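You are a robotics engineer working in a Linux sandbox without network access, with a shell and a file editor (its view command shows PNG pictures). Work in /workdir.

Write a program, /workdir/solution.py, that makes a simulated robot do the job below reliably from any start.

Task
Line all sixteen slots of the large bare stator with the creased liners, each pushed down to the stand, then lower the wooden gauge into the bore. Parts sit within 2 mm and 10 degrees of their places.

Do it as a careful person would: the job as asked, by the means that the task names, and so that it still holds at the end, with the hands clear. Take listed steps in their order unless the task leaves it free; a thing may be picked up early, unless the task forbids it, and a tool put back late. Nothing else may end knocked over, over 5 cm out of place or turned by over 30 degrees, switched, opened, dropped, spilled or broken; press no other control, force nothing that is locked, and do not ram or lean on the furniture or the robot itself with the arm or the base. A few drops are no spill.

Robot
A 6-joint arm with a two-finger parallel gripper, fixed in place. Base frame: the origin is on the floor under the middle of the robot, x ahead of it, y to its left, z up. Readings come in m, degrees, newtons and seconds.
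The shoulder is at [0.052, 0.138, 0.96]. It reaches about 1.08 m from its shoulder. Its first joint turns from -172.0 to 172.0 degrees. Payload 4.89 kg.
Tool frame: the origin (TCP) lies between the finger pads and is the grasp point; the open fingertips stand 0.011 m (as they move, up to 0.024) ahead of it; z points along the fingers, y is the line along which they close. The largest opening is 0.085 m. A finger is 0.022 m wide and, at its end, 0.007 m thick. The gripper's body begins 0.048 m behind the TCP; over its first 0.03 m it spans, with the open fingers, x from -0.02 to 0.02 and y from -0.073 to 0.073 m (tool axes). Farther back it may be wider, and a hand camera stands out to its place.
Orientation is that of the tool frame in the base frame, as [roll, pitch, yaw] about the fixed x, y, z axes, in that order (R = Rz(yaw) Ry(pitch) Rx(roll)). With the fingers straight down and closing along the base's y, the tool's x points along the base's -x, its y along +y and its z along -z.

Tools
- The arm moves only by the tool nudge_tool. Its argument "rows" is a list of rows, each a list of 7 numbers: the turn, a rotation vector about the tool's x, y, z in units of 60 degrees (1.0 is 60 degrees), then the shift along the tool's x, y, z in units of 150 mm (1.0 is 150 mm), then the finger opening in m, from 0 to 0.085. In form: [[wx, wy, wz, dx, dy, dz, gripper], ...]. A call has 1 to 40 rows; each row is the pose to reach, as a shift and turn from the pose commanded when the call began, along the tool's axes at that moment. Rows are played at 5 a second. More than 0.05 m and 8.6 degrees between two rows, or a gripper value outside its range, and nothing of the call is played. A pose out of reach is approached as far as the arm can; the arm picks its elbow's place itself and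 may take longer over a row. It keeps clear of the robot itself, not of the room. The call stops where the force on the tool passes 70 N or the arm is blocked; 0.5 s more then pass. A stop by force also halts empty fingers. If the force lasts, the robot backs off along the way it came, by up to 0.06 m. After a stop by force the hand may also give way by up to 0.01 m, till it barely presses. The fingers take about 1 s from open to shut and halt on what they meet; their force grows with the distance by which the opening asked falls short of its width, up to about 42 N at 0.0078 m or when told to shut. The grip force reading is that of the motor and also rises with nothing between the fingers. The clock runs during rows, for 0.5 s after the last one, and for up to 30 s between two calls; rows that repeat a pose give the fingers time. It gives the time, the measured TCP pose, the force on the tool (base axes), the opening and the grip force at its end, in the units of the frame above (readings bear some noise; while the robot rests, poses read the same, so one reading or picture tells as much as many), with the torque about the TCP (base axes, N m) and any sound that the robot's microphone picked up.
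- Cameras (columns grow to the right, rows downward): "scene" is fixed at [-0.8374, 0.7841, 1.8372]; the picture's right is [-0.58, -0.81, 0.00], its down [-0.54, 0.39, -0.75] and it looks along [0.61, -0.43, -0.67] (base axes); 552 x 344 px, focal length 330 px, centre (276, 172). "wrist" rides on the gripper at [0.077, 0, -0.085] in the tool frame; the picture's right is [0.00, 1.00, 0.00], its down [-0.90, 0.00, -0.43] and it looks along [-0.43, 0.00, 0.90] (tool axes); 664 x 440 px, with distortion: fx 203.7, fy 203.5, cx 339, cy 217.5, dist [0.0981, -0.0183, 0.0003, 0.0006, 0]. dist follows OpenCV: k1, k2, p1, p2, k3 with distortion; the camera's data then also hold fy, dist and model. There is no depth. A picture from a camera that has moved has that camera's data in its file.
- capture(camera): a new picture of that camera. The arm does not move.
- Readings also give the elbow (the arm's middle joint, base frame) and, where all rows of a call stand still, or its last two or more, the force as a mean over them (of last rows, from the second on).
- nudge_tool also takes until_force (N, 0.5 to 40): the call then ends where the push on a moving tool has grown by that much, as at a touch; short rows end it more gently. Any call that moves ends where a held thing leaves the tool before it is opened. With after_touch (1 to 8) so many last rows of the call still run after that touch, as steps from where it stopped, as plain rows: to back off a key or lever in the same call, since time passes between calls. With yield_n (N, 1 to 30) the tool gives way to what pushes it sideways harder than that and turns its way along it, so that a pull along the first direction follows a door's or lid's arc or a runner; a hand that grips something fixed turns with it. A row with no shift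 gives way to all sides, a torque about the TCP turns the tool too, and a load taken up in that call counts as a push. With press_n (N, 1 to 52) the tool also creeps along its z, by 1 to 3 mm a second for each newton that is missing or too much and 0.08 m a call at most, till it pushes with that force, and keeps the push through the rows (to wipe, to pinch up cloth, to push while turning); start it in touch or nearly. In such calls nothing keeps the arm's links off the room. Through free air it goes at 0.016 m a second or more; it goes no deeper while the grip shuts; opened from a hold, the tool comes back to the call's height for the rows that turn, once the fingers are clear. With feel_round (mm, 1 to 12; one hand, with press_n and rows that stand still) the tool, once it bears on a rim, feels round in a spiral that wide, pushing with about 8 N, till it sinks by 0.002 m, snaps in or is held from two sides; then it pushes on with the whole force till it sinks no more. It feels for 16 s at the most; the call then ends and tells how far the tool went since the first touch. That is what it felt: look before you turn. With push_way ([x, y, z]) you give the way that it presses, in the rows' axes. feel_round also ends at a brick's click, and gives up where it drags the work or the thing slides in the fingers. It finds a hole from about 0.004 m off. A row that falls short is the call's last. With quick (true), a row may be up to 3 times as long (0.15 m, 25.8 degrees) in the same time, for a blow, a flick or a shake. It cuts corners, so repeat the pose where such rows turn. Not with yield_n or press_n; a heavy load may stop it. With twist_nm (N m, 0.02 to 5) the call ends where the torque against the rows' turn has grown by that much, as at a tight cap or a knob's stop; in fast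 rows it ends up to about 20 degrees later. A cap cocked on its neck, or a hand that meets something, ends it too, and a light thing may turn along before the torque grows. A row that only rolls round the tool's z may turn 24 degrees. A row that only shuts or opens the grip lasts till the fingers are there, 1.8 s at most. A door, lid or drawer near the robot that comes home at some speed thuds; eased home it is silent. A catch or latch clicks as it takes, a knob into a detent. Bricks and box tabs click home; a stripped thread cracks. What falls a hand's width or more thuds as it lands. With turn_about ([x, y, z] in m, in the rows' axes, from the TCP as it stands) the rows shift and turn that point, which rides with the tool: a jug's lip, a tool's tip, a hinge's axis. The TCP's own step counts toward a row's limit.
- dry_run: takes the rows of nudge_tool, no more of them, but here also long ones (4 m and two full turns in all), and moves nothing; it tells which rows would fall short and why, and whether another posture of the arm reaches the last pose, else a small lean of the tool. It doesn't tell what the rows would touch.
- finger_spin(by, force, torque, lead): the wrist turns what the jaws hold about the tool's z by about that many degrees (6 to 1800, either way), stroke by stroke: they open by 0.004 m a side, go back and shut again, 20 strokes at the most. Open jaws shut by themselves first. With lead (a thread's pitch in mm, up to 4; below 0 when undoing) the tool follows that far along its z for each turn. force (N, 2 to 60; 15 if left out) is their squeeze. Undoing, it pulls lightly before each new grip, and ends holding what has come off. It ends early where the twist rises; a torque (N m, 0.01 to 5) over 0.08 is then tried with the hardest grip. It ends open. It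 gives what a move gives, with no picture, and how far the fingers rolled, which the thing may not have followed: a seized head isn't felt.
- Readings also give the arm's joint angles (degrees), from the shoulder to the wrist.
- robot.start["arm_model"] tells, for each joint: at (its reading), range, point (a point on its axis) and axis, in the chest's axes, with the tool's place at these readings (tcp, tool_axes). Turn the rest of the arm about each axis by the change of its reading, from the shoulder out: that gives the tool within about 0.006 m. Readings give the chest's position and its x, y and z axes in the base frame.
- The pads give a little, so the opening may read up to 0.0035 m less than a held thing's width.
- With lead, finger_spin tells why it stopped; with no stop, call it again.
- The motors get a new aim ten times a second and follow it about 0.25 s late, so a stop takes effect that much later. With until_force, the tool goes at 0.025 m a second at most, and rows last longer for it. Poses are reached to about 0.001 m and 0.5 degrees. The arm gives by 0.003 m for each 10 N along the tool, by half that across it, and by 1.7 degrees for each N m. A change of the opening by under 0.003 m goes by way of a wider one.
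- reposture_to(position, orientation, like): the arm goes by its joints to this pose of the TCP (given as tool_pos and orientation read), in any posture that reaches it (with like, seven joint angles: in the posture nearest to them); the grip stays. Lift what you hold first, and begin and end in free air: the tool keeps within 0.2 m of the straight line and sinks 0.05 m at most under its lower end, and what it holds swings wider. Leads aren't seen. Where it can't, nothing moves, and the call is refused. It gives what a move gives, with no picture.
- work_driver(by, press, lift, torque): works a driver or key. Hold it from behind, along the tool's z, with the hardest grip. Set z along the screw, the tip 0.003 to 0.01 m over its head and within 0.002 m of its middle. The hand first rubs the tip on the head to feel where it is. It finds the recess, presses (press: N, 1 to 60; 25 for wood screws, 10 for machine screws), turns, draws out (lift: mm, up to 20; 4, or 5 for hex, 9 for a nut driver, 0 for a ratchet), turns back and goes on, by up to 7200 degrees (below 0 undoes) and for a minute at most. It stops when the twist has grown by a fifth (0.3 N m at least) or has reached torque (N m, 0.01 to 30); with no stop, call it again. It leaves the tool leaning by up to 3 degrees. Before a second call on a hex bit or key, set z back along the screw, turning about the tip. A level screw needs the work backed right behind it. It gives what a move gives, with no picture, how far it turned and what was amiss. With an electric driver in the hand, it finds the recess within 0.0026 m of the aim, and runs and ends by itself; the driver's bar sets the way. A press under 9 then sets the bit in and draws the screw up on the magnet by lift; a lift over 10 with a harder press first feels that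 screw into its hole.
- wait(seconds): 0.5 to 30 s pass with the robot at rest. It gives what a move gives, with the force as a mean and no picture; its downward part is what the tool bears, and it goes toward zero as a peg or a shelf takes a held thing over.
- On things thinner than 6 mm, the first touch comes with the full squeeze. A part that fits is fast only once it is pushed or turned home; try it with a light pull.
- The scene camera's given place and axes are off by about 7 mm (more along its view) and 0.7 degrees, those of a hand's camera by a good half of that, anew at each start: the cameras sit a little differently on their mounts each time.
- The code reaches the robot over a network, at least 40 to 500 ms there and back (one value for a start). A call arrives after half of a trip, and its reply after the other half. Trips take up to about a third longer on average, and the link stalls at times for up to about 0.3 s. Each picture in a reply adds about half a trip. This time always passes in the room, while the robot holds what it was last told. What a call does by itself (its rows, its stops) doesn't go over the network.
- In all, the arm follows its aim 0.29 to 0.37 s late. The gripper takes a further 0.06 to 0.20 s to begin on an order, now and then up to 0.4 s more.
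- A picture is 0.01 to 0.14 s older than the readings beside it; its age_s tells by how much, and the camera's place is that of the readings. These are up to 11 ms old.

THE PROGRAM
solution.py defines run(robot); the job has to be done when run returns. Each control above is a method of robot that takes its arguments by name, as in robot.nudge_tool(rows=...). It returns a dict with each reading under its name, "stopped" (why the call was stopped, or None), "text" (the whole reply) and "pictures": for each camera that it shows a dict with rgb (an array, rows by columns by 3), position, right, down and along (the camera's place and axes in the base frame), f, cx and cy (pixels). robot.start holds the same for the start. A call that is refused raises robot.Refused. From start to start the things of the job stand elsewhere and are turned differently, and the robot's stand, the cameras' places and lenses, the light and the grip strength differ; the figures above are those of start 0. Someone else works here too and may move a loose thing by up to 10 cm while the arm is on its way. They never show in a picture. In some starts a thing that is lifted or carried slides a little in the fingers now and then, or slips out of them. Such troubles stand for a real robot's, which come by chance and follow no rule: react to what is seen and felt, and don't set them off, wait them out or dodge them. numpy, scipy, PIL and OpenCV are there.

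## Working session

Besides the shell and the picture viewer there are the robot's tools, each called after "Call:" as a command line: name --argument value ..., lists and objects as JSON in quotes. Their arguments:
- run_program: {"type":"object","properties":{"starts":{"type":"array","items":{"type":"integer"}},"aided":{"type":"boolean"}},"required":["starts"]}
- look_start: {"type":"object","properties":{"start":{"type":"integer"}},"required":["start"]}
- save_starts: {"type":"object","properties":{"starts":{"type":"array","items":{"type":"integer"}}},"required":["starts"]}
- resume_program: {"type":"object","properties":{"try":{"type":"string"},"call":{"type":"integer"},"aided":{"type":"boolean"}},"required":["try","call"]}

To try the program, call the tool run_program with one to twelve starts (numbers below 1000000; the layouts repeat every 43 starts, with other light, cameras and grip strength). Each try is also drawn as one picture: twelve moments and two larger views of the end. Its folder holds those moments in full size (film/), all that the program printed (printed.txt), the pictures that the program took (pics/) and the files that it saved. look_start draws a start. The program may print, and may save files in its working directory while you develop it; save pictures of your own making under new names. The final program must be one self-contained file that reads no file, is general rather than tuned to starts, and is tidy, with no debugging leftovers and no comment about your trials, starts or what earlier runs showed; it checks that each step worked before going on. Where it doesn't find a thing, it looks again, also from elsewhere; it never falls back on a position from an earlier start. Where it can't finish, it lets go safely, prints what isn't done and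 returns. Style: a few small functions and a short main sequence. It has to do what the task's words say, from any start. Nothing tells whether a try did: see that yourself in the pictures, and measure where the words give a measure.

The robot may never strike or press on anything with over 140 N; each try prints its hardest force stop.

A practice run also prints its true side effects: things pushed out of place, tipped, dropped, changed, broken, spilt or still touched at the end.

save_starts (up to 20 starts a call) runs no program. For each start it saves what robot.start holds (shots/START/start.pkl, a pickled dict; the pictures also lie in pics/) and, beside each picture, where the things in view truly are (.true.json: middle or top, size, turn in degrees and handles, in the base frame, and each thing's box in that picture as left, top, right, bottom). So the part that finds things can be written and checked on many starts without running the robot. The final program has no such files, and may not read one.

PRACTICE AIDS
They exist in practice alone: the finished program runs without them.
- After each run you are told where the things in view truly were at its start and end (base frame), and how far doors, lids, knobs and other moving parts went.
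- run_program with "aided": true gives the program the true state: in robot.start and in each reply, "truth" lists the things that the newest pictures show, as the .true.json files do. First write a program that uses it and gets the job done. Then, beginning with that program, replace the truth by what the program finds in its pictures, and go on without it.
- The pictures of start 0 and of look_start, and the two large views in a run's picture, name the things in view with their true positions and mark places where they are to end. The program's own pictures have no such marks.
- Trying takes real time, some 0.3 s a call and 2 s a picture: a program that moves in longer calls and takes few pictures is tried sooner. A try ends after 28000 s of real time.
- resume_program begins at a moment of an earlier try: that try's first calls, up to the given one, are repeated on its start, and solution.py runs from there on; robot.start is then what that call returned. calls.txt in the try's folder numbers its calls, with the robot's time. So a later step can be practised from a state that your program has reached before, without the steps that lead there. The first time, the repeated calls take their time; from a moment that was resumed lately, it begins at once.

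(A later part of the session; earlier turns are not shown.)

```bash
cd /workdir; wc -l src/*; cat dev/build.sh dev/final.py; cat src/a_base.py src/b_stator.py
```

```text
  330 src/a_base.py
   93 src/b_stator.py
   95 src/c_map.py
  146 src/d_liner.py
  162 src/e_bench.py
  178 src/f_plan.py
  263 src/g_act.py
  107 src/h_gauge.py
   44 src/i_main.py
 1418 total
cd /workdir; cat src/*.py dev/logger.py > solution.py; echo "DROPS[0] = ${1:-0}" >> solution.py; python3 -c "import solution"
"""Build solution.py from src without the logging lines."""
import ast, glob, re, sys
text = "".join(open(f).read() for f in sorted(glob.glob("/workdir/src/*.py")))
lines = [l for l in text.split("\n") if not re.match(r"\s*(log\(|TAG\[0\]|KEEP)", l)]
text = "\n".join(lines).rstrip() + "\n"
tree = ast.parse(text)
assert not re.search(r"(?<![\w.])(log\(|TAG|KEEP)", text)
open(sys.argv[1] if len(sys.argv) > 1 else "/workdir/solution.py", "w").write(text)
print(len(lines), "lines;", "long:", [(i + 1, len(l)) for i, l in enumerate(lines) if len(l) > 120])
funcs = [n for n in ast.walk(tree) if isinstance(n, ast.FunctionDef)]
print(len(funcs), "functions; longest:", sorted(((n.end_lineno - n.lineno + 1, n.name) for n in funcs), reverse=True)[:12])
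for f in funcs:
    names = [n for n in ast.walk(f) if isinstance(n, ast.Name)]
    unused = ({n.id for n in names if isinstance(n.ctx, ast.Store)} | {a.arg for a in f.args.args}) - {n.id for n in names if isinstance(n.ctx, ast.Load)} - {"_", "self"}
    if unused: print("unused in", f.name, unused)
loaded = {n.id for n in ast.walk(tree) if isinstance(n, ast.Name) and isinstance(n.ctx, ast.Load)} | {n.attr for n in ast.walk(tree) if isinstance(n, ast.Attribute)}
top = {n.name for n in ast.walk(tree) if isinstance(n, (ast.FunctionDef, ast.ClassDef))} | {t.id for n in tree.body if isinstance(n, ast.Assign) for x in n.targets for t in ast.walk(x) if isinstance(t, ast.Name)} | {(a.asname or a.name) for n in tree.body if isinstance(n, (ast.Import, ast.ImportFrom)) for a in n.names}
print("unused globals", top - loaded - {"run", "__init__"})
"""Line the sixteen slots of the stator, then lower the gauge into its bore.

Poses are 4 x 4 matrices in the base frame. The frame of a liner has z along its length
and x from its slit to its round back; that of the stator lies in the middle of its top
face, with x pointing away from the robot.

The hand camera is calibrated on the stator and then surveys the bench in stereo. Liners
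that stand are taken straight to a slot; those that lie are stood up first, after a push
into the open where the fingers have no room. After any trouble the bench is surveyed anew.
"""
from collections import namedtuple
from contextlib import suppress
from functools import lru_cache
from itertools import islice, product

import cv2
import numpy as np
from scipy import ndimage
from scipy.optimize import least_squares
from scipy.signal import fftconvolve
from scipy.spatial import cKDTree
from scipy.spatial.transform import Rotation

MM, DEG = 0.001, np.pi / 180
UP = np.array([0.0, 0.0, 1.0])
SHOULDER = np.array([0.06, 0.0, 0.96])
CAMERA_X = 0.077  # where the hand camera rides on the tool
OPEN = 0.085
STATOR_HEIGHT, STACK_HEIGHT = 0.061, 0.041
CELL = 0.002  # the grain of the bench's map
PATIENCE = 12  # surveys in a row without one more lined slot
RNG = np.random.default_rng(0)


class Lost(Exception):
    """A thing is not where it was thought to be; the bench has to be looked over again."""


class Unfinished(Exception):
    """The job cannot be carried on."""


# ---------------------------------------------------------------- geometry

def unit(v):
    return v / np.linalg.norm(v, axis=-1, keepdims=True)


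def frame(position, axes=np.eye(3)):
    pose = np.zeros(np.broadcast_shapes(np.shape(position)[:-1], np.shape(axes)[:-2]) + (4, 4))
    pose[..., :3, :3], pose[..., :3, 3], pose[..., 3, 3] = axes, position, 1
    return pose


def offset(steps):
    """Poses from rows of a shift and a rotation vector."""
    steps = np.asarray(steps, float)
    return frame(steps[..., :3], Rotation.from_rotvec(steps[..., 3:]).as_matrix())


def shift(x=0.0, y=0.0, z=0.0):
    return frame(np.stack(np.broadcast_arrays(x, y, z), -1))


def raised(pose, height):
    return shift(z=height) @ pose


def turn(axis, angle):
    return offset(np.multiply.outer(angle, np.eye(6)[3 + "xyz".index(axis)]))


def apply(pose, points):
    return points @ np.swapaxes(pose[..., :3, :3], -1, -2) + pose[..., None, :3, 3]


def flat(points):
    """Places or directions on the bench as complex numbers."""
    return points[..., 0] + 1j * points[..., 1]


def grid(*axes):
    """Every combination of the values, one in a row."""
    return np.stack(np.meshgrid(*axes, indexing="ij"), -1).reshape(-1, len(axes))


def mirrored(half_mm):
    half = np.array(half_mm) * MM
    return np.r_[half, half[-2::-1] * [1, -1]]


inv = np.linalg.inv
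DOWN = turn("x", np.pi)


# ---------------------------------------------------------------- arm

def wrist(position, along):
    """The arm's two wrist centres, the normal of its plane and how far it is stretched."""
    outer = position - 0.242 * along
    x, y, _ = np.moveaxis(outer - SHOULDER, -1, 0)
    swing = np.arctan2(y, x) - np.arcsin(np.minimum(0.134 / np.hypot(x, y), 1))
    side = np.stack([-np.sin(swing), np.cos(swing), 0 * swing], -1)
    inner = outer - 0.1 * unit(np.cross(along, side))
    return outer, inner, side, np.linalg.norm(inner - 0.134 * side - SHOULDER, axis=-1)


def rolled(position, along, roll):
    """The tool pose that points along a direction with the last joint at an angle."""
    outer, inner, _, _ = wrist(position, along)
    zero = unit(inner - outer)
    return frame(position, np.stack([zero, np.cross(along, zero), along], -1)) @ turn("z", roll)


def roll_of(tools):
    relative = inv(rolled(tools[..., :3, 3], tools[..., :3, 2], 0.0)) @ tools
    return np.arctan2(relative[..., 1, 0], relative[..., 0, 0])


def in_reach(tools):
    _, _, side, stretch = wrist(tools[..., :3, 3], tools[..., :3, 2])
    singular = np.abs((side * tools[..., :3, 2]).sum(-1)) > 0.93
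    return (stretch > 0.25) & (stretch < 0.81) & (np.abs(roll_of(tools)) < 168 * DEG) & ~singular


def pulled_in(tool):
    """The nearest pose toward the robot that the arm reaches."""
    if in_reach(tool):
        return tool
    inward = unit((SHOULDER - tool[:3, 3]) * [1, 1, 0])
    while wrist(tool[:3, 3], tool[:3, 2])[3] > 0.80:
        tool = frame(0.005 * inward) @ tool
    return rolled(tool[:3, 3], tool[:3, 2], np.clip(roll_of(tool), -165 * DEG, 165 * DEG))


def path(start, goal, step):
    """Poses along a straight line, on which the last joint stays within its range."""
    ends = [np.r_[p[:3, 3], p[:3, 2], roll_of(p)] for p in (start, goal)]
    count = max(1, int(np.ceil(np.linalg.norm(goal[:3, 3] - start[:3, 3]) / step)))
    while True:
        line = np.linspace(*ends, count + 1)
        poses = rolled(line[:, :3], unit(line[:, 3:6]), line[:, 6])
        turns = Rotation.from_matrix((inv(poses[:-1]) @ poses[1:])[:, :3, :3]).magnitude()
        if turns.max() < 8.3 * DEG:
            return poses[1:]
        count += 1


def pose_in(reply):
    axes = Rotation.from_euler("xyz", reply["orientation"], degrees=True).as_matrix()
    return frame(np.array(reply["tool_pos"]), axes)


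class Arm:
    """Moves the tool to poses in the base frame and takes the hand camera's pictures."""

    def __init__(self, robot):
        self.robot, self.reply = robot, robot.start
        self.aim, self.samples = self.pose, 1
        self.opening = OPEN
        self.mount = np.zeros(6)

    @property
    def pose(self):
        return pose_in(self.reply)

    @property
    def width(self):
        return self.reply["gripper_width"]

    def move(self, goal=None, opening=None, step=0.045, rest=1, via=(), **guards):
        """Go in straight lines to a pose; tells whether the tool got there without a stop."""
        self.opening = self.opening if opening is None else opening
        stops = [self.aim, *via, self.aim if goal is None else goal]
        poses = [pose for start, end in zip(stops, stops[1:]) for pose in path(start, end, step)]
        poses += poses[-1:] * rest
        while poses:
            part, poses = np.array(poses[:20]), poses[20:]
            steps = inv(self.aim) @ part
            turns = Rotation.from_matrix(steps[:, :3, :3]).as_rotvec(degrees=True)
            rows = np.c_[turns / 60, steps[:, :3, 3] / 0.15, np.full(len(part), self.opening)]
            self.reply = self.robot.nudge_tool(rows=rows.tolist(), **guards)
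            error = inv(part[-1]) @ self.pose
            error = np.r_[error[:3, 3], Rotation.from_matrix(error[:3, :3]).as_rotvec()]
            short = self.reply["stopped"] or np.abs(error / np.repeat([5 * MM, 3 * DEG], 3)).max() > 1
            # A stop or giving way leaves the commanded pose uncertain; the readings since then settle it.
            self.samples = 1 if short or guards.keys() & {"yield_n", "press_n"} else self.samples + 1
            self.aim = part[-1] @ offset(error / self.samples)
            if "left the tool" in (self.reply["stopped"] or ""):
                raise Lost("something slipped out of the fingers")
            if short:
                return False
        return True

    def descend(self, height, step, force, **guards):
        """Go straight down to a height; tells whether the tool got there without a touch."""
        return self.move(raised(self.aim, height - self.aim[2, 3]), step=step, until_force=force, **guards)

    def centre(self, goal):
        """Work off what the tool stands beside a pose."""
        for _ in range(3):
            error = (goal - self.pose)[:3, 3] * [1, 1, 0]
            if np.linalg.norm(error) > 0.55 * MM:
                self.move(frame(error) @ self.aim)

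    def look(self):
        return View(self.robot.capture(camera="wrist")["pictures"]["wrist"], self.mount)


# ---------------------------------------------------------------- pictures

class View:
    """A picture and its camera."""

    def __init__(self, picture, mount=np.zeros(6)):
        self.picture, self.rgb = picture, picture["rgb"]
        u, _, v = np.linalg.svd(np.c_[picture["right"], picture["down"], picture["along"]])
        self.nominal = frame(np.array(picture["position"]), u @ v)
        self.pose = self.nominal @ offset(mount)

    def lens(self, points):
        """Pixels of points given in the camera's frame."""
        c = self.picture
        k1, k2, p1, p2 = map(float, c.get("dist", np.zeros(4))[:4])
        depth = np.maximum(points[..., 2], MM)
        x, y = points[..., 0] / depth, points[..., 1] / depth
        r2 = np.minimum(x * x + y * y, 4)
        gain = 1 + r2 * (k1 + k2 * r2) + 2 * (p1 * y + p2 * x)
        return np.stack([c["f"] * (x * gain + p2 * r2) + c["cx"],
                         c.get("fy", c["f"]) * (y * gain + p1 * r2) + c["cy"]], -1)

    def pixels(self, points):
        return self.lens((points - self.pose[:3, 3]) @ self.pose[:3, :3])

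    def sample(self, image, points):
        return cv2.remap(image, self.pixels(points).astype(np.float32), None, cv2.INTER_LINEAR)


@lru_cache(maxsize=12)
def derivatives(view):
    """The slopes of a picture's brightness and colour, and the bends of its brightness."""
    r, g, b = cv2.split(np.sqrt(view.rgb.astype(np.float32) + 4))
    grey = (r + g + b) / 3
    slopes = [cv2.Sobel(channel, -1, *way, scale=1 / 8) for channel in (grey, 2 * (r - b)) for way in ((1, 0), (0, 1))]
    return cv2.merge(slopes), cv2.merge([cv2.Sobel(grey, -1, *way, scale=-1 / 5) for way in ((2, 0), (1, 1), (0, 2))])


def past_fingers(points):
    """Whether the hand camera sees points, given in its frame, past the open gripper."""
    depth = np.maximum(points[..., 2], MM)
    x, y = np.abs(points[..., 0]) / depth, points[..., 1] / depth
    skyline = np.interp(x, [0.28, 0.29, 0.5, 0.75, 1.1, 1.5], [0.66, 0.08, 0.08, 0.42, 0.48, 0.95])
    return (x < 1.4) & (y > -0.92) & (y < skyline)


class Outline:
    """The edges of a thing, in its own frame. Those of a thin thing may also show as bright lines."""

    def __init__(self, segments, spacing, thin=False):
        points, steps, self.index, self.thin = [], [], [], thin
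        for index, (a, b) in enumerate(segments):
            count = int(np.ceil(np.linalg.norm(b - a) / spacing))
            points += [a + (b - a) * (k + 0.5) / count for k in range(count)]
            steps += [(b - a) / count] * count
            self.index += [index] * count
        self.points, self.ends = np.float32(points), np.float32(points) + np.float32(steps)

    def seen_from(self, eyes):
        return np.ones((len(eyes), len(self.points)), bool)

    def match(self, views, poses, held=False):
        """For each pose, how well the outline lies on edges of the pictures, from 0 to 1."""
        total = length = np.zeros(len(poses))
        for view in views:
            local = np.float32(inv(view.pose) @ poses)
            axes, places = local[:, :3, :3], local[:, :3, 3:]
            seen = self.seen_from(-(axes * places).sum(1))
            used = seen.any(0)
            points, ends = (np.swapaxes(axes @ p[used].T + places, 1, 2) for p in (self.points, self.ends))
            pixels = view.lens(points)
            way = view.lens(ends) - pixels
            size = np.hypot(way[..., 0], way[..., 1]) + 1e-6
            wx, wy = way[..., 0] / size, way[..., 1] / size
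            slopes, bends = derivatives(view)
            ax, ay, bx, by = cv2.split(cv2.remap(slopes, pixels, None, cv2.INTER_CUBIC))
            across = (ax * wy - ay * wx) ** 2 + (bx * wy - by * wx) ** 2
            along = (ax * wx + ay * wy) ** 2 + (bx * wx + by * wy) ** 2
            if self.thin:
                xx, xy, yy = cv2.split(cv2.remap(bends, pixels, None, cv2.INTER_CUBIC))
                across += np.maximum(xx * wy * wy - 2 * xy * wx * wy + yy * wx * wx, 0) ** 2
            edge = np.maximum(np.sqrt(across) - 0.5 * np.sqrt(along), 0)
            weight = size * (seen[:, used] & (held or past_fingers(points.mean(0))))
            total, length = total + (weight * edge / (edge + 0.6)).sum(1), length + weight.sum(1)
        return total / np.maximum(length, len(self.points))


def search(score, spread, start=0.0, prior=0.003, count=300, rounds=12):
    """The best six numbers within a spread, by the cross-entropy method, and their score."""
    spread = np.asarray(spread, float)
    mean, cover = np.zeros(6), np.eye(6)
    for k in range(rounds):
        steps = RNG.multivariate_normal(mean, cover, count * (1 if k else 3), method="eigh") * (spread > 0)
        merit = score(start + steps * spread) - prior * (steps ** 2).sum(1)
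        best = steps[np.argsort(-merit)[:count // 10]]
        mean, cover = best.mean(0), 0.3 * cover + 0.7 * np.cov(best.T)
    return start + mean * spread, float(score((start + mean * spread)[None])[0])


def best_of(findings):
    """Of pairs of a finding and its score, the one that scores highest."""
    return max(findings, key=lambda finding: finding[1], default=(None, 0))


def fit(outline, views, guess, mm, degrees, held=False, **options):
    """The pose near a guess in which an outline matches the pictures best, and its score."""
    step, score = search(lambda steps: outline.match(views, guess @ offset(steps), held),
                         np.r_[np.multiply(mm, MM), np.multiply(degrees, DEG)], **options)
    return guess @ offset(step), score


def chain(corners, z=0.0):
    corners = np.c_[corners, np.full(len(corners), z)]
    return list(zip(corners[:-1], corners[1:]))


def arc(radius, start, stop, count):
    angles = np.linspace(start, stop, count + 1)
    return radius * np.c_[np.cos(angles), np.sin(angles)]


# ---------------------------------------------------------------- stator

SLOT = mirrored([(48.2, 5.2), (59.4, 7.15), (63.0, 6.19), (65.6, 3.58), (66.55, 0)])
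TOOTH = chain(SLOT) + chain(arc(0.044, 4 * DEG, 18.5 * DEG, 2))
SLOT_TURNS = turn("z", np.arange(16) * np.pi / 8)
STATOR = Outline([apply(t, np.array(edge)) for t in SLOT_TURNS for edge in TOOTH], 6 * MM)
STACK = Outline(chain(arc(0.075 * np.sqrt(2), np.pi / 4, 2.25 * np.pi, 4)), 5 * MM)


def find_ring(view, middle, reach, step):
    """The strongest ring of sixteen marks at the stator's height: pose and score."""
    axis = np.arange(-reach, reach, step)
    places = np.dstack([*np.meshgrid(axis, axis), np.zeros((len(axis),) * 2)]) + middle
    image = np.log(view.sample(cv2.cvtColor(view.rgb, cv2.COLOR_RGB2GRAY), places).astype(np.float32) + 10)
    image -= cv2.GaussianBlur(image, (0, 0), 0.008 / step)
    x, y = np.meshgrid(*[np.arange(-int(0.075 / step), int(0.075 / step) + 1) * step] * 2)
    ring = np.exp(-0.5 * ((np.hypot(x, y) - 0.059) / 0.005) ** 2)
    ring /= ring.sum()
    wave = fftconvolve(image, ring * np.exp(16j * np.arctan2(y, x)), "same")
    score = np.abs(wave) / np.sqrt(fftconvolve(image ** 2, ring, "same") + 1e-3)
    best = np.unravel_index(score.argmax(), score.shape)
    return frame(places[best]) @ turn("z", np.angle(-wave[best]) / 16), score[best]


def over(point, height, roll=0.0, lean=0.0, ahead=0.0):
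    """The pose, within reach, from which the camera looks down on a point."""
    tool = rolled(point + height * UP, -UP, roll)
    return pulled_in(tool @ turn("y", lean) @ shift(x=ahead - CAMERA_X))


def squared(views, stator):
    """Turn the stator's frame by whole slots till it lies along the sides of the stack."""
    outward = (stator[:3, 3] - SHOULDER) * [1, 1, 0]
    ways = stator @ SLOT_TURNS
    ways = ways[np.argsort(ways[:, :3, 0] @ outward)[-4:]]
    return ways[STACK.match(views, ways).argmax()]


def reconcile(views, sightings, stator, mount):
    """The stator's pose and the camera's mount that best explain each view's sighting, and the pixels left over."""
    marks = np.c_[arc(0.055, 0, 1.5 * np.pi, 3), np.zeros(4)]
    targets = [view.pixels(apply(seen, marks)) for view, seen in zip(views, sightings)]

    def moved(x):
        return stator @ offset([*x[6:9], 0, 0, x[9]])

    def errors(x):
        misses = [view.lens(apply(inv(view.nominal @ offset(x[:6])) @ moved(x), marks)) - target
                  for view, target in zip(views, targets)]
        return np.r_[np.ravel(misses), x[:3] / 0.03, x[3:6] / 0.05]

    solved = least_squares(errors, np.r_[mount, np.zeros(4)], loss="soft_l1", f_scale=0.2, x_scale=0.01)
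    return moved(solved.x), solved.x[:6], np.median(np.abs(solved.fun))


def calibrate(arm, stator):
    """Look at the stator from all round; solve for its pose and for the camera's mount."""
    views, sightings, mount = [], [], arm.mount
    for roll, lean, height in [(0, 0, 0.10), (-75, 20, 0.07), (-150, 0, 0.07), (-150, -20, 0.10), (-75, -20, 0.10),
                               (0, -20, 0.07), (0, 20, 0.07), (75, 0, 0.07), (150, 20, 0.10), (150, -20, 0.07)]:
        arm.move(over(stator[:3, 3], height, roll * DEG, lean * DEG, ahead=0.03))
        views.append(arm.look())
        ring, _ = best_of(find_ring(views[-1], stator[:3, 3] + z * UP, 0.11, 2 * MM) for z in (-0.008, 0, 0.008))
        sightings.append(frame(ring[:3, 3], stator[:3, :3]))
    for spread in (1.5, 0.6, 0.3):
        sightings = [fit(STATOR, [view], seen, [spread, spread, 2 * spread], [spread] * 3)[0]
                     for view, seen in zip(views, sightings)]
        stator, mount, misfit = reconcile(views, sightings, stator, mount)
        for view in views:
            view.pose = view.nominal @ offset(mount)
        sightings = [stator] * len(views)
        log("calibrate", spread, misfit, mount * 1000, stator[:3, 3] * 1000)
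    if misfit > 0.5:
        raise Lost("the views of the stator do not agree")
    arm.mount = mount
    return squared(views, stator)


def find_stator(arm):
    """Find the ring of slots in the scene picture, or else by sweeping round with the hand."""
    level = np.array([*SHOULDER[:2], 0.80])
    scene = View(arm.robot.capture(camera="scene")["pictures"]["scene"])
    guesses = [find_ring(scene, level, 1.0, 3 * MM)[0][:3, 3]]
    guesses += [level + [*xy, 0] for xy in arc(0.7, -100 * DEG, 120 * DEG, 11)]
    for guess in guesses:
        arm.move(over(guess, 0.22, ahead=0.03), OPEN)
        stator, score = find_ring(arm.look(), guess, 0.25, 2 * MM)
        if score > 0.45:
            with suppress(Lost):
                return calibrate(arm, stator)
    raise Unfinished("the stator was not found")
```

```bash
cd /workdir; cat src/c_map.py src/d_liner.py
```

```text
# ---------------------------------------------------------------- map of the bench

def tally(cells, counts=None):
    """The distinct rows of cell numbers, and how often each comes."""
    _, first, which = np.unique(cells @ [1 << 24, 1 << 12, 1], return_index=True, return_inverse=True)
    return cells[first], np.float32(np.bincount(which, counts))


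class DepthMap:
    """Depths that stereo finds between two neighbouring views."""
    FOCAL, HALF = 230, np.array([380, 280])

    def __init__(self, left, right, level):
        self.eye, base = left.pose[:3, 3], right.pose[:3, 3] - left.pose[:3, 3]
        x, y = unit(base), unit(np.cross(-UP, base))
        self.axes = np.c_[x, y, np.cross(x, y)]
        column, row = np.meshgrid(*[np.arange(2 * half) for half in self.HALF])
        rays = np.dstack([(np.dstack([column, row]) - self.HALF) / self.FOCAL, np.ones(row.shape)]) @ self.axes.T
        images = [view.sample(np.uint8(np.sqrt(view.rgb * 255.0)), view.pose[:3, 3] + rays) for view in (left, right)]
        clear = [past_fingers(rays @ view.pose[:3, :3]) for view in (left, right)]
        scale, height = self.FOCAL * np.linalg.norm(base), self.eye[2] - level
        least = int(scale / (height + 0.03))
        count = 16 * int(np.ceil((scale / (height - 0.11) - least) / 16))
        matcher = cv2.StereoSGBM_create(least, count, 3, P1=216, P2=1300, disp12MaxDiff=1, preFilterCap=31,
                                        uniquenessRatio=10, speckleWindowSize=30, speckleRange=1,
                                        mode=cv2.STEREO_SGBM_MODE_HH)
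        disparity = np.maximum(matcher.compute(*images) / 16, 1)
        partner = np.maximum(column - disparity.astype(int), 0)
        good = (disparity > least) & clear[0] & np.take_along_axis(clear[1], partner, 1)
        self.depth, self.image = np.float16(np.where(good, scale / disparity, np.nan)), images[0]
        points = self.eye + rays[good] * self.depth[good, None]
        self.cells, self.counts = tally(np.int16(np.rint(points[points[:, 2] > level - 4 * MM] / CELL)))

    def probe(self, points):
        """How far behind each point the surface seen lies, and its colour."""
        local = (points - self.eye) @ self.axes
        pixels = np.rint(local[:, :2] / local[:, 2:] * self.FOCAL).astype(int) + self.HALF
        column, row = np.clip(pixels, 0, 2 * self.HALF - 1).T
        return self.depth[row, column] - local[:, 2], self.image[row, column]


def surface_points(views, level):
    """Points on which several depth maps agree, and whether each is paler than the wood."""
    maps = [DepthMap(a, b, level) for a, b in zip(views, views[1:])
            if 0.02 < np.linalg.norm(a.pose[:3, 3] - b.pose[:3, 3]) < 0.08]
    cells, counts = tally(np.concatenate([m.cells for m in maps]), np.concatenate([m.counts for m in maps]))
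    points = cells[counts > 1] * CELL
    agree, through, colours = np.zeros(len(points)), np.zeros(len(points)), np.zeros(points.shape)
    for depth_map in maps:
        gap, colour = depth_map.probe(points)
        hit = np.abs(gap) < 2.5 * MM
        agree, through, colours = agree + hit, through + (gap > 4 * MM), colours + hit[:, None] * colour
    good = (agree >= 3) & (agree > through)
    points, colours = points[good], 2 * np.log(colours[good] / agree[good, None] + 8)
    wood = np.median(colours[(points[:, 2] < level + 4 * MM) & (colours[:, 0] > colours[:, 1])], 0)
    red, green, blue = (colours - wood).T
    return points, (blue - red > 0.22) & (blue > green) & (blue > 0.4)


def disc(width):
    return cv2.getStructuringElement(cv2.MORPH_ELLIPSE, (round(width / CELL) | 1,) * 2)


class Relief:
    """Heights over a grid of the base's x and y; zero where nothing was seen."""

    def __init__(self, middle, points, holes=0.0):
        self.corner = np.rint(middle[:2] / CELL) * CELL - 0.7
        self.heights = np.zeros((700, 700), np.float32)
        np.maximum.at(self.heights, self.cells(points), np.float32(points[:, 2]))
        self.heights = cv2.medianBlur(cv2.morphologyEx(self.heights, cv2.MORPH_CLOSE, disc(holes)), 3)

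    def cells(self, points):
        index = np.clip(np.rint((points[..., :2] - self.corner) / CELL).astype(int), 0, 699)
        return index[..., 0], index[..., 1]

    def places(self):
        return self.corner + np.moveaxis(np.indices(self.heights.shape), 0, -1) * CELL

    def under(self, points):
        return self.heights[self.cells(points)]

    def blobs(self, mask):
        """The middle, at the top's height, and the area of each patch of a mask."""
        labels, count = ndimage.label(mask)
        for label in range(1, count + 1):
            cells = np.argwhere(labels == label)
            top = np.median(self.heights[tuple(cells.T)])
            yield np.r_[self.corner + cells.mean(0) * CELL, top], len(cells) * CELL ** 2

    def opened(self, width):
        """The heights without whatever is narrower than a width."""
        return cv2.morphologyEx(self.heights, cv2.MORPH_OPEN, disc(width))


# ---------------------------------------------------------------- liners

SECTION = mirrored([(-9.4, 1.85), (-7.65, 4.6), (2.8, 6.45), (6.1, 5.6), (8.5, 3.25), (9.4, 0)])
NORMALS = unit((np.roll(SECTION, -1, 0) - SECTION)[:, ::-1] * [-1, 1])
HALF_LENGTH = 0.025
RIM_GLARE = 1.5 * MM  # against the bench, a bright rim seems so much higher than it is
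SEATED = SLOT_TURNS @ shift(0.0565, 0, HALF_LENGTH - STACK_HEIGHT)


class LinerOutline(Outline):
    """Both rims, and the creases and lips that run between them."""

    def __init__(self):
        creases = [(np.r_[corner, -0.023], np.r_[corner, 0.023]) for corner in SECTION]
        super().__init__(chain(SECTION, HALF_LENGTH) + chain(SECTION, -HALF_LENGTH) + creases, 4 * MM, thin=True)

    def seen_from(self, eyes):
        facing = eyes[:, :2] @ NORMALS.T > (SECTION * NORMALS).sum(1)
        rims = [facing[:, :-1] | (eyes[:, 2:] * end > HALF_LENGTH) for end in (1, -1)]
        creases = facing != np.roll(facing, 1, 1)
        creases[:, [0, -1]] |= facing[:, -1:]
        return np.hstack(rims + [creases])[:, self.index]


LINER = LinerOutline()
RIM = Outline(chain(SECTION, HALF_LENGTH), 3 * MM, thin=True)
LINER_BODY = np.array([[*(scale * corner), z] for scale in (0.25, 0.5, 0.75, 0.95)
                       for corner in np.linspace(SECTION, np.roll(SECTION, 1, 0), 6).reshape(-1, 2)
                       for z in np.linspace(-HALF_LENGTH, HALF_LENGTH, 26)])


def distance_to(liner, points):
    """Roughly how far points lie outside of a liner."""
    x, y, z = np.abs(apply(inv(liner), points)).T
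    return np.maximum(np.hypot(np.maximum(x - 3 * MM, 0), y) - 7 * MM, z - HALF_LENGTH)


def is_upright(liner):
    return abs(liner[2, 2]) > np.cos(8 * DEG)


def nearest_views(views, point, count=6):
    clear = [view for view in views if past_fingers(apply(inv(view.pose), point[None]))[0]]
    return sorted(clear, key=lambda view: np.linalg.norm(view.pose[:3, 3] - point))[:count]


def fit_liner(views, guess, mm, tilt):
    """Fit a liner near a guess, whichever way its slit faces."""
    tries = [fit(LINER, views, guess @ turn("z", angle), mm, [tilt, tilt, 20], count=80, rounds=5)
             for angle in np.arange(6) * np.pi / 3]
    tries = sorted(tries, key=lambda found: -found[1])[:3]
    if tries[0][1] < 0.3:
        return tries[0]
    return best_of(fit(LINER, views, pose, np.divide(mm, 2), [tilt / 2, tilt / 2, 8], count=120, rounds=8)
                   for pose, _ in tries)


def slot_rises(views, stator):
    """How far the liner in each slot stands above its seat; NaN where the slot is empty."""
    rises, steps = [], shift(*grid([-0.7, 0, 0.7], [-0.5, 0, 0.5], np.arange(-4, 42, 2)).T * MM)
    for slot in stator @ SEATED:
        near = nearest_views(views, slot[:3, 3], 8)
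        guess = slot @ steps[RIM.match(near, slot @ steps).argmax()]
        rim, score = fit(RIM, near, guess, [0.5, 0.5, 1], [0, 0, 2], count=80, rounds=5)
        rise = rim[2, 3] - slot[2, 3]
        log("  rise", score, rise * 1000) if score < 0.6 or -0.005 < rise < -0.002 or rise > 0.002 else 0
        rises.append(rise if rise > -4 * MM and score > 0.48 else np.nan)
    return np.array(rises)


def crowding(liner, points):
    """A mark against a supposed liner: unlike the edge of a box, a true one has few points round it."""
    gaps = distance_to(liner, points)
    return 0.4 * (np.abs(gaps - 6.5 * MM) < 2.5 * MM).sum() / max((gaps < 9 * MM).sum(), 1)


def standing_liners(views, points, stator, holes):
    """Liners that stand show as narrow peaks of the relief."""
    relief, level = Relief(stator[:3, 3], points, holes), stator[2, 3] - STATOR_HEIGHT
    peaks = (relief.heights - relief.opened(0.03) > 0.012) & (relief.heights > level + 0.03)
    for top, area in relief.blobs(peaks):
        near, middle = nearest_views(views, top), np.r_[top[:2], max(top[2] - HALF_LENGTH, level + HALF_LENGTH)]
        if 10 * MM ** 2 < area < 700 * MM ** 2 and near:
            pose, score = fit_liner(near, frame(middle), [2.5, 2.5, 2], 0)
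            yield pose, score - crowding(pose, points[points[:, 2] > pose[2, 3] - 5 * MM])


def fit_strip(points, seed):
    """The pose near a seed in which a lying or leaning liner takes in most points."""
    def laid(steps):
        return frame(seed) @ turn("z", steps[..., 5]) @ turn("y", np.pi / 2) @ offset(steps * [1, 1, 1, 0, 1, 0])

    def filled(steps):
        x, y, z = np.moveaxis(apply(inv(laid(steps)), points), -1, 0)
        return np.exp(-((x * x + y * y) / 0.007 ** 2) ** 2 - (z / HALF_LENGTH) ** 8).sum(1) / 150

    return laid(best_of(search(filled, [0.003, 0.005, 0.012, 0, 0.55, 0.4], np.eye(6)[5] * angle, count=100, rounds=8)
                        for angle in np.arange(4) * np.pi / 4)[0])


def lying_liners(views, points, stator):
    """Liners that lie or lean show as strips of pale points, away from wide pale faces."""
    whites = Relief(stator[:3, 3], points)
    whites.heights = cv2.dilate(whites.opened(0.03), disc(0.03))
    left = points[points[:, 2] > whites.under(points) + 4 * MM]
    while len(left):
        tree = cKDTree(left)
        crowd = tree.query_ball_point(left, 0.01, return_length=True)
        seed = left[crowd.argmax()]
        near = nearest_views(views, seed)
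        if crowd.max() < 25 or not near:
            return
        strip = fit_strip(left[tree.query_ball_point(seed, 0.05)][::2], seed)
        pose, score = fit_liner(near, raised(strip, -3 * MM), [2, 2, 3], 5)
        yield pose, score - crowding(pose, points)
        left = left[(distance_to(pose, left) > 3 * MM) & (np.linalg.norm(left - seed, axis=1) > 0.01)]


def find_liners(views, points, pale, stator, inserted):
    """The loose liners, of which there are as many as slots without one. Faint strips count last."""
    liners, strips = list(inserted), []

    def keep(pose, score, least):
        log("  seen", pose, score) if least - 0.06 < score < least + 0.1 or (score > least and not is_upright(pose)) else 0
        if score > least and all(distance_to(other, pose[None, :3, 3]) > 0 for other in liners):
            liners.append(pose)

    x, y, z = apply(inv(stator), points).T
    within = (x < 0.145) & (np.abs(y) < 0.5)
    for holes in (0, 0.012):
        for pose, score in standing_liners(views, points[within], stator, holes):
            keep(pose, score, 0.47)
        for liner in liners:
            within &= distance_to(liner, points) > 4 * MM
    found = lying_liners(views, points[within & pale & (z > 5 * MM - STATOR_HEIGHT)], stator)
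    for strip in islice(found, 28 - len(liners) if len(liners) < 16 else 0):
        strips.append(strip)
        keep(*strip, 0.62)
        if len(liners) == 16:
            break
    for strip in sorted(strips, key=lambda strip: -strip[1]):
        if len(liners) < 16:
            keep(*strip, 0.53)
    return liners[len(inserted):]
```

```bash
cd /workdir; cat src/e_bench.py src/f_plan.py
```

```text
# ---------------------------------------------------------------- room for the hand

def block(x, y, z, step):
    """A grid of points, in mm, that fills a box and its mirror image across the grip."""
    points = grid(*[np.linspace(a, b, int(np.ceil((b - a) / step)) + 1) for a, b in (x, y, z)]) * MM
    return np.r_[points, points * [1, -1, 1]]


TIP = 0.024
FINGERS = np.r_[block((-11, 11), (0.1, 7.5), (13, 24), 4), block((-11, 11), (0.1, 13), (-10, 9), 6.5),
                block((-11, 11), (0.1, 17), (-15, -15), 6), block((-11, 11), (0.1, 26), (-20, -20), 6),
                block((-12, 12), (0.1, 31), (-26, -26), 7), block((-14, 14), (0.1, 42), (-45, -36), 9),
                block((-20, 20), (0.1, 6), (-44, -20), 8)]
HOUSING = np.r_[block((-20, 20), (0, 60), (-50, -50), 12), block((-20, 20), (0, 70), (-85, -62), 14),
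                block((-38, 38), (0, 38), (-200, -75), 20), block((45, 100), (0, 24), (-115, -72), 12)]
JOINT = np.array([[*xy, z] for radius, z in ((0.06, -0.02), (0.04, -0.06)) for xy in arc(radius, 0, 2 * np.pi, 16)])


def drawn_back(width):
    """The fingers swing on links, so their tips draw back as they open."""
    return 0.057 - np.sqrt(0.057 ** 2 - (width / 2 - 0.006) ** 2)


def hand_points(tools, widths):
    """Points of the fingers at their openings, and of the rest of the hand a little lower than it is."""
    widths = np.broadcast_to(widths, len(tools))[:, None, None]
    fingers = FINGERS + widths / 2 * np.sign(FINGERS) * [0, 1, 0] - drawn_back(widths) * UP
    outer, inner, side, _ = wrist(tools[:, :3, 3], tools[:, :3, 2])
    joints = [centre[:, None] + JOINT for centre in (outer, inner, inner - 0.134 * side)]
    return np.hstack([apply(tools, fingers), np.hstack([apply(tools, HOUSING), *joints]) - 6 * MM * UP])


class Bench:
    """What a survey shows: loose liners, lined slots and the height of everything else.

    Slots in which a liner has been felt at its seat count as lined, however they look.
    """

    def __init__(self, views, stator, felt=()):
        self.views, self.stator, self.level = views, stator, stator[2, 3] - STATOR_HEIGHT
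        self.slots, self.rises, self.felt = stator @ SEATED, slot_rises(views, stator), set(felt)
        self.rises[list(felt)] = 0
        self.set_down, self.latest_views = [], []
        points, pale = surface_points(views, self.level)
        self.liners = find_liners(views, points, pale, stator, self.inserted())
        for liner in self.liners + self.inserted():
            points = points[distance_to(liner, points) > 4 * MM]
        self.relief = Relief(stator[:3, 3], points)
        self.fill_gaps()

    def fill_gaps(self):
        """Small gaps are as high as their edges; what was not seen at the back is taken to rise steeply."""
        heights = self.relief.heights
        gap, nearest = ndimage.distance_transform_edt(heights == 0, CELL, return_indices=True)
        heights = np.where(heights < self.level + 0.011, self.level, heights)[tuple(nearest)]
        x, y = np.moveaxis((self.relief.places() - self.stator[:2, 3]) @ self.stator[:2, :2], -1, 0)
        heights = np.select([x > 0.14, gap < 0.015], [heights + 3 * gap, heights], self.level)
        self.relief.heights = np.float32(heights)
        # The stator's shape is known better than it is seen: bore, teeth, corners with bolts, stand, bench around.
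        radius, square, stand = np.hypot(x, y), np.maximum(abs(x), abs(y)), STATOR_HEIGHT - STACK_HEIGHT
        self.known = np.select([radius < 0.045, radius < 0.074, square < 0.074, square < 0.091, square < 0.099],
                               self.level + np.array([stand, STATOR_HEIGHT, STATOR_HEIGHT + 0.004, stand, 0]))
        self.inland = ndimage.distance_transform_edt((gap < 0.015) | (self.known > 0), CELL)

    @property
    def empty(self):
        return np.isnan(self.rises)

    def inserted(self):
        return list(raised(self.slots, self.rises)[~self.empty])

    def on_stator(self, liner):
        return np.abs((inv(self.stator) @ liner)[:2, 3]).max() < 0.075

    def in_bore(self, liner):
        x, y, z = (inv(self.stator) @ liner)[:3, 3]
        return np.hypot(x, y) < 0.044 and z < 0

    def heights(self, without=None, hopeful=False):
        """The relief with the liners. Stereo fattens things a little; hopeful takes that off."""
        heights = self.relief.heights.copy()
        if hopeful:
            heights = cv2.erode(heights, disc(0.008)) - 3 * MM
            heights[heights < self.level + 0.01] = self.level
        heights = np.float32(np.where(self.known > 0, self.known, heights))
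        for liner in self.liners + self.inserted():
            if liner is not without:
                body = np.float32(apply(liner, LINER_BODY))
                np.maximum.at(heights, self.relief.cells(body), body[:, 2])
        return heights

    def room(self, tools, widths, without=None):
        """For each tool pose, 0 where it does not fit, 1 where it may, up to 5 where it is 6 mm from everything."""
        room, heights = np.zeros(len(tools), int), self.heights(without)
        margins = [self.heights(without, hopeful=True)]
        margins += [cv2.dilate(heights, disc(width)) for width in (0, 0.004, 0.008, 0.012)]
        usable = np.flatnonzero(in_reach(tools) & in_reach(raised(tools, 0.06)))
        for first in range(0, len(usable), 500):
            part = usable[first:first + 500]
            points = hand_points(tools[part], np.broadcast_to(widths, len(tools))[part])
            cells = self.relief.cells(points)
            room[part] = sum((points[..., 2] > margin[cells] + 0.5 * MM).all(1) for margin in margins)
        return room

    def free_spots(self):
        """Places on the bare bench, well inside its edges, the roomiest in front of the stator first."""
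        spots = apply(self.stator, grid(np.arange(-0.24, 0.1, 0.015), np.arange(-0.3, 0.3, 0.015), [-STATOR_HEIGHT]))
        cells = self.relief.cells(spots)
        clear = ndimage.distance_transform_edt(self.heights() < self.level + MM, CELL)[cells]
        away = np.linalg.norm(spots - apply(self.stator, np.array([[-0.17, 0, -STATOR_HEIGHT]])), axis=1)
        order = np.argsort(0.1 * away - np.minimum(clear, 0.055))
        return spots[order[((clear > 0.018) & (self.inland[cells] > 0.06))[order]]][:25]

    def viewpoint(self, point, height, roll, ahead=0.0):
        """A pose with room for the open hand from which the camera looks down on a point."""
        tools = np.array([over(point, height + higher, np.clip(roll + more * DEG, -2.8, 2.8), ahead=ahead)
                          for higher in (0, 0.02, 0.05, 0.1) for more in (0, 60, -60, 120, -120)])
        return tools[self.room(raised(tools, -0.008), OPEN).argmax()]


def survey(arm, stator):
    """Three zigzag rows of pictures over the bench; each survey is placed a little differently."""
    views, jitter = [], RNG.uniform(-0.02, 0.02, 2)
    TAG[0] = "survey"
    for x, height, roll, lean, way in ((-0.31, 0.105, 0, 0, 1), (-0.14, 0.105, 0, 0, -1), (0.05, 0.12, 165, 14, 1)):
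        for k, y in enumerate(np.linspace(-0.31, 0.31, 15)[::way]):
            place = apply(stator, np.array([[*(jitter + [x + 0.028 * (k % 2 - 0.5), y]), 0]]))[0]
            arm.move(over(place, height, roll * DEG, lean * DEG), OPEN)
            views.append(arm.look())
    TAG[0] = ""
    return views


def round_the_bore(bench, tools, load):
    """Bend a way so that its load passes over the slots rather than over the open bore, unless it is bound there."""
    places = flat(apply(tools, load).mean(1) - bench.stator[:3, 3])
    inside = 1 + np.flatnonzero(abs(places[1:-1]) < 0.06)
    if len(inside) and abs(places[-1]) > 0.044:
        first, last = places[inside[0] - 1], places[inside[-1] + 1]
        angles = np.angle(first) + np.angle(last / first) * np.linspace(0, 1, len(inside) + 2)[1:-1]
        bends = 0.064 * np.exp(1j * angles) - places[inside]
        tools[inside] = shift(bends.real, bends.imag) @ tools[inside]
    return tools


def travel(arm, bench, goal, opening=None, load=np.zeros((0, 3))):
    """Rise, cross over and come down to a pose. A load, given as points, is carried as low as things allow."""
    ceiling = np.maximum(cv2.dilate(bench.heights(), disc(0.03)), bench.level + (0 if len(load) else 0.066)) + 0.012
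    tools = np.r_[arm.aim[None], path(arm.aim, goal, 0.02)]
    tools = round_the_bore(bench, tools, load) if len(load) else tools
    points = np.concatenate([hand_points(tools, max(arm.width, opening or 0)), apply(tools, load)], 1)
    lifts = (ceiling[bench.relief.cells(points)] - points[..., 2]).max(1)
    lifts[[0, -1]] = np.maximum(lifts[[0, -1]], 0)
    heights = np.minimum(tools[:, 2, 3] + (lifts if len(load) else np.maximum(lifts, 0)), 1.0)
    heights = np.minimum(np.maximum.accumulate(heights), np.maximum.accumulate(heights[::-1])[::-1])
    stops = [pulled_in(tool) for tool in raised(tools, ndimage.maximum_filter1d(heights, 3) - tools[:, 2, 3])]
    for leg, width in ((stops[:1], None), (stops[1:], opening), ([goal], opening)):
        if not np.allclose(leg[-1], arm.aim, atol=2 * MM) and not arm.move(leg[-1], width, 0.03, via=leg[:-1]):
            log("  blocked", leg[-1], arm.pose)
            raise Lost("the arm did not get where it should")


# ---------------------------------------------------------------- choosing grips

Pick = namedtuple("Pick", "cost liner grip width opening")


def across_pads(grips):
    """Where the middle of a liner lies between the pads, and how wide it is there."""
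    across = apply(grips, np.c_[SECTION, np.zeros(len(SECTION))])[..., 1]
    return (across.max(-1) + across.min(-1)) / 2, np.ptp(across, axis=-1) + 0.7 * MM


def side_grips(step, pitches, holds, depths, asides=(0,)):
    """Grips on the walls: the liner's pose in the tool's frame, its width there and a cost.

    The first value of each list is the one preferred. Pads that close at a slant to the
    walls would turn the liner, so such grips cost more.
    """
    spin, pitch, hold, depth, aside = grid(np.arange(0, 360, step), pitches, holds, depths, asides).T
    grips = inv(shift(z=HALF_LENGTH - hold) @ turn("z", spin * DEG) @ DOWN @ shift(aside)
                @ turn("y", pitch * DEG) @ shift(z=depth - TIP))
    middles, widths = across_pads(grips)
    slant = np.interp(np.abs((spin + 90) % 180 - 90), [0, 10, 15, 35, 45, 60, 75], [1.5, 1.5, 5, 5, 1, 0.3, 0])
    costs = (slant + abs(pitch - pitches[0]) / 12 + 100 * abs(hold - holds[0])
             + 300 * (abs(depth - depths[0]) + abs(aside)))
    return shift(y=-middles) @ grips, widths, costs


def end_grips():
    """Grips on both ends, for a liner that lies close beside something."""
    spin, depth, aside = grid(np.arange(0, 360, 10), [0.005, 0.002, 0], np.arange(-0.008, 0.009, 0.002)).T
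    tools = turn("z", spin * DEG) @ turn("x", np.pi / 2) @ shift(aside, 0, depth - TIP + drawn_back(2 * HALF_LENGTH))
    return inv(tools), np.full(len(tools), 2 * HALF_LENGTH), 1.5 + 100 * abs(aside) - 300 * depth


FROM_ABOVE = side_grips(15, [0, -12, 12, -24, 24], [0.015, 0.011], [0], [0, -0.005, 0.005])
FROM_ASIDE = side_grips(10, [68, 76, 60, 50, 38], [0.014, 0.009], [0.003, 0.001, 0.005, -0.001])
ACROSS = side_grips(10, [90, 75, 105], [0.025, 0.014, 0.004], [0.005, 0.003, 0.001, -0.001])
ANYHOW = [np.concatenate(both) for both in zip(ACROSS, end_grips())]
HEADINGS = turn("z", np.arange(0, 360, 15) * DEG)
STANDING = raised(HEADINGS, HALF_LENGTH)
LYING = np.concatenate([raised(HEADINGS, 0.0065) @ turn("y", np.pi / 2) @ turn("z", side * DEG) for side in (90, -90)])


def ranked_picks(bench, liner, family):
    """The grips of a family that fit on a liner where it is, at either end, the best first."""
    picks = []
    for pose, slack in product((liner, liner @ DOWN), (8 * MM, 4 * MM)):
        tools = pose @ inv(family[0])
        sensible = (tools[:, 2, 2] < -0.64) & (np.abs(tools[:, 2, 1]) < 0.45) & (pose[2, 2] > -0.3)
        tools, grips, widths, costs = (each[sensible] for each in (tools, *family))
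        costs = (costs + np.array([np.inf, 9, 5, 2.5, 1, 0])[bench.room(tools, widths + slack, without=liner)]
                 + 2 * (1 + tools[:, 2, 2]) + 8 * np.abs(tools[:, 2, 1]) + 0.1 * np.abs(roll_of(tools))
                 + 700 * (8 * MM - slack) + RNG.uniform(0, 0.2, len(tools)))
        picks += [Pick(cost, pose, grip, width, width + slack)
                  for cost, grip, width in zip(costs, grips, widths) if cost < np.inf]
    return sorted(picks, key=lambda pick: pick.cost)


def choose_slot(bench, pick):
    """An empty slot that the liner can reach in this grip: far ones first, and on the side that it comes from."""
    tools, places = bench.slots @ inv(pick.grip), flat(bench.slots[:, :3, 3] - bench.stator[:3, 3])
    usable = bench.empty & in_reach(raised(tools, 0.02)) & in_reach(raised(tools, 0.07))
    for liner in bench.liners:
        usable &= distance_to(liner, raised(bench.slots, 0.025)[:, :3, 3]) > 0.016
    detours = np.abs(np.angle(places / flat(pick.liner[:3, 3] - bench.stator[:3, 3])))
    merits = np.linalg.norm(bench.slots[:, :3, 3] - SHOULDER, axis=1) - 0.03 * detours
    return int((merits * usable).argmax()) if usable.any() else None


def choose_spot(bench, grip, width, attitudes, drop=0.0):
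    """A pose in which a held liner can be put on the bench with the wrist at ease, and with no more than a drop."""
    poses = (frame(bench.free_spots())[:, None] @ attitudes).reshape(-1, 4, 4)
    tools = poses @ inv(grip)
    drops = np.clip(bench.level - hand_points(tools, width + 0.016)[..., 2].min(1) - MM, 0, 6 * MM)
    room = bench.room(raised(tools, drops + 2 * MM), width + 0.016)
    twist = np.abs((wrist(tools[:, :3, 3], tools[:, :3, 2])[2] * tools[:, :3, 2]).sum(-1))
    costs = (np.arange(len(poses)) / len(attitudes) / 25 + twist ** 2 + 0.1 * np.abs(roll_of(tools))
             + 3 * tools[:, 2, 2] - room + 500 * drops)
    usable = (room > 2) & (drops <= drop)
    return poses[np.where(usable, costs, np.inf).argmin()] if usable.any() else None


def plan(bench, liner):
    """The best pick for a liner, and how to put it down for another grip if it cannot go into a slot."""
    picks = ranked_picks(bench, liner, FROM_ABOVE)
    direct = (pick for pick in picks[:400] if choose_slot(bench, pick) is not None)
    options = [(pick, None) for pick in islice(direct, 1)]
    well_placed = is_upright(liner) and any(liner is other for other in bench.set_down)
    for detour, family, attitudes in ((3, FROM_ABOVE, STANDING), (3, FROM_ASIDE, STANDING), (6, ANYHOW, LYING)):
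        if not well_placed and all(pick.cost > detour for pick, _ in options):
            picks = (pick for pick in ranked_picks(bench, liner, family)[:12]
                     if choose_spot(bench, pick.grip, pick.width, attitudes) is not None)
            options += [(pick._replace(cost=pick.cost + detour), attitudes) for pick in islice(picks, 1)]
    return min(options, key=lambda option: option[0].cost, default=None)


def next_job(bench):
    """A liner on or in the stator comes first, while there is room round it; then those that stand, far ones first."""
    jobs = []
    for liner in sorted(bench.liners, key=lambda pose: (not bench.on_stator(pose), not is_upright(pose),
                                                        -np.linalg.norm(pose[:3, 3] - SHOULDER))):
        jobs += [(*job, liner) for job in [plan(bench, liner)] if job]
        if jobs and jobs[-1][0].cost < (14 if bench.on_stator(jobs[-1][2]) else 4):
            return jobs[-1]
    return min(jobs, key=lambda job: job[0].cost, default=None)


# ---------------------------------------------------------------- choosing pushes

SQUARE = np.array([x + 1j * y for x, y in grid(*[np.linspace(-1, 1, 5)] * 2) if max(abs(x), abs(y)) == 1])
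STRIDE, STRIDES = 0.008, 18


def value_at(bench, field, places):
    return field[bench.relief.cells(np.stack([places.real, places.imag], -1))]


def ease_of_grip(bench, liner, bottom):
    """For each place, by how much it is too near to things, too far from the robot or too near to an edge."""
    ground = bench.heights(liner)
    margins = [ndimage.distance_transform_edt(ground < bottom + height, CELL) - radius
               for height, radius in ((0.006, 0.026), (0.035, 0.044), (0.052, 0.065))]
    margins.append(0.89 - abs(flat(bench.relief.places()) - flat(SHOULDER)))
    brink = np.minimum(bench.inland - 0.06, ndimage.distance_transform_edt(ground > bottom - 0.025, CELL) - 0.01)
    return np.minimum(margins, 0).sum(0) + 10 * np.minimum(brink, 0)


def shoved(bench, liner, bottom, tools, ways):
    """Foretell, stride by stride, where the liner's ends get as fingertips slide on; zero once it jams."""
    length, width, spread = (HALF_LENGTH - 0.009) * abs(flat(liner[:3, 2])) + 0.009, 0.009, 0.015
    walls = ((bench.heights(liner, hopeful=True) > bottom + 6 * MM)
             & (Relief(bench.stator[:3, 3], apply(liner, LINER_BODY)).heights == 0))
    _, outside = ndimage.distance_transform_edt(walls, return_indices=True)
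    ways_out = CELL * flat(np.moveaxis(outside - np.indices(walls.shape), 0, -1))
    fingers = flat(apply(tools, np.c_[0.011 * SQUARE.real, 0.007 * SQUARE.imag, np.full(16, TIP)]))
    place = flat(liner[:3, 3] + RNG.normal(0, MM, (len(tools), 1, 3)))
    heading = np.exp(1j * RNG.normal(np.angle(flat(liner[:3, 2])), 0.05, place.shape))
    free = np.ones(place.shape, bool)
    for step in range(8 * STRIDES):
        if step % 8 == 0:
            yield free * (place + heading * length * np.array([-0.6, 0, 0.6]))
        fingers = fingers + STRIDE / 8 * ways
        local, rim = (fingers - place) / heading, place + heading * (length * SQUARE.real + 1j * width * SQUARE.imag)
        depths = np.maximum([length - abs(local.real), width - abs(local.imag)], 0)
        normals = -heading * np.where(depths[0] < depths[1], np.sign(local.real), 1j * np.sign(local.imag))
        pushes = np.c_[depths.min(0) * (0.7 * normals + 0.4 * ways), value_at(bench, ways_out, rim)]
        twists = (np.conj(np.c_[fingers, rim] - place) * pushes).imag / spread
        contacts = np.maximum((pushes != 0).sum(1, keepdims=True), 1)
        shares = abs(pushes) ** 2 / (abs(pushes) ** 2 + twists ** 2 + 1e-12) / contacts
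        place = place + (shares * pushes).sum(1, keepdims=True)
        heading = heading * np.exp(1j * (shares * twists).sum(1, keepdims=True) / spread)
        free &= depths.min(0).max(1, keepdims=True) < 5 * MM


def plan_push(bench, liner):
    """The stroke of the shut fingers that leaves a liner easiest to grip: its gain, first tool pose and shift."""
    bottom = apply(liner, LINER_BODY)[:, 2].min()
    course, back, aside = RNG.uniform([0, 0.015, -0.025], [2 * np.pi, 0.05, 0.025], (12000, 3)).T
    courses = frame(np.r_[liner[:2, 3], bottom + 5 * MM]) @ turn("z", course)
    leans = offset(np.clip(RNG.normal(0, [0, 0, 0, 0.2, 0.2, 0], (len(back), 6)), -0.4, 0.4))
    rolls = turn("z", RNG.integers(0, 4, len(back)) * np.pi / 2)
    tools = courses @ shift(-back, aside) @ leans @ rolls @ DOWN @ shift(z=-TIP)
    room = bench.room(tools, 0.0)
    usable = np.flatnonzero(room > 1)[:1000]
    if len(usable) == 0:
        return 0, None, None
    tools, shifts = tools[usable], courses[usable, :3, 0] * STRIDE * np.arange(STRIDES)[:, None, None]
    rooms = bench.room((frame(shifts) @ tools).reshape(-1, 4, 4), 0.0, liner).reshape(STRIDES, -1)
    rooms = np.minimum(np.minimum.accumulate(rooms), room[usable])
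    ends = np.array([list(shoved(bench, liner, bottom, tools, flat(shifts[1])[:, None] / STRIDE)) for _ in range(4)])
    ease = value_at(bench, ease_of_grip(bench, liner, bottom), ends)
    ease = ease.max(-1) + ease.mean(-1)
    gains = np.where(ends[..., 0] == 0, -0.005, ease - ease[:, :1]).mean(0) - 0.03 * np.linalg.norm(shifts, axis=-1)
    gains *= np.array([0, 0.3, 0.7, 0.9, 1, 1])[rooms]
    stride, best = np.unravel_index(gains.argmax(), gains.shape)
    return gains[stride, best], tools[best], shifts[stride, best]
```

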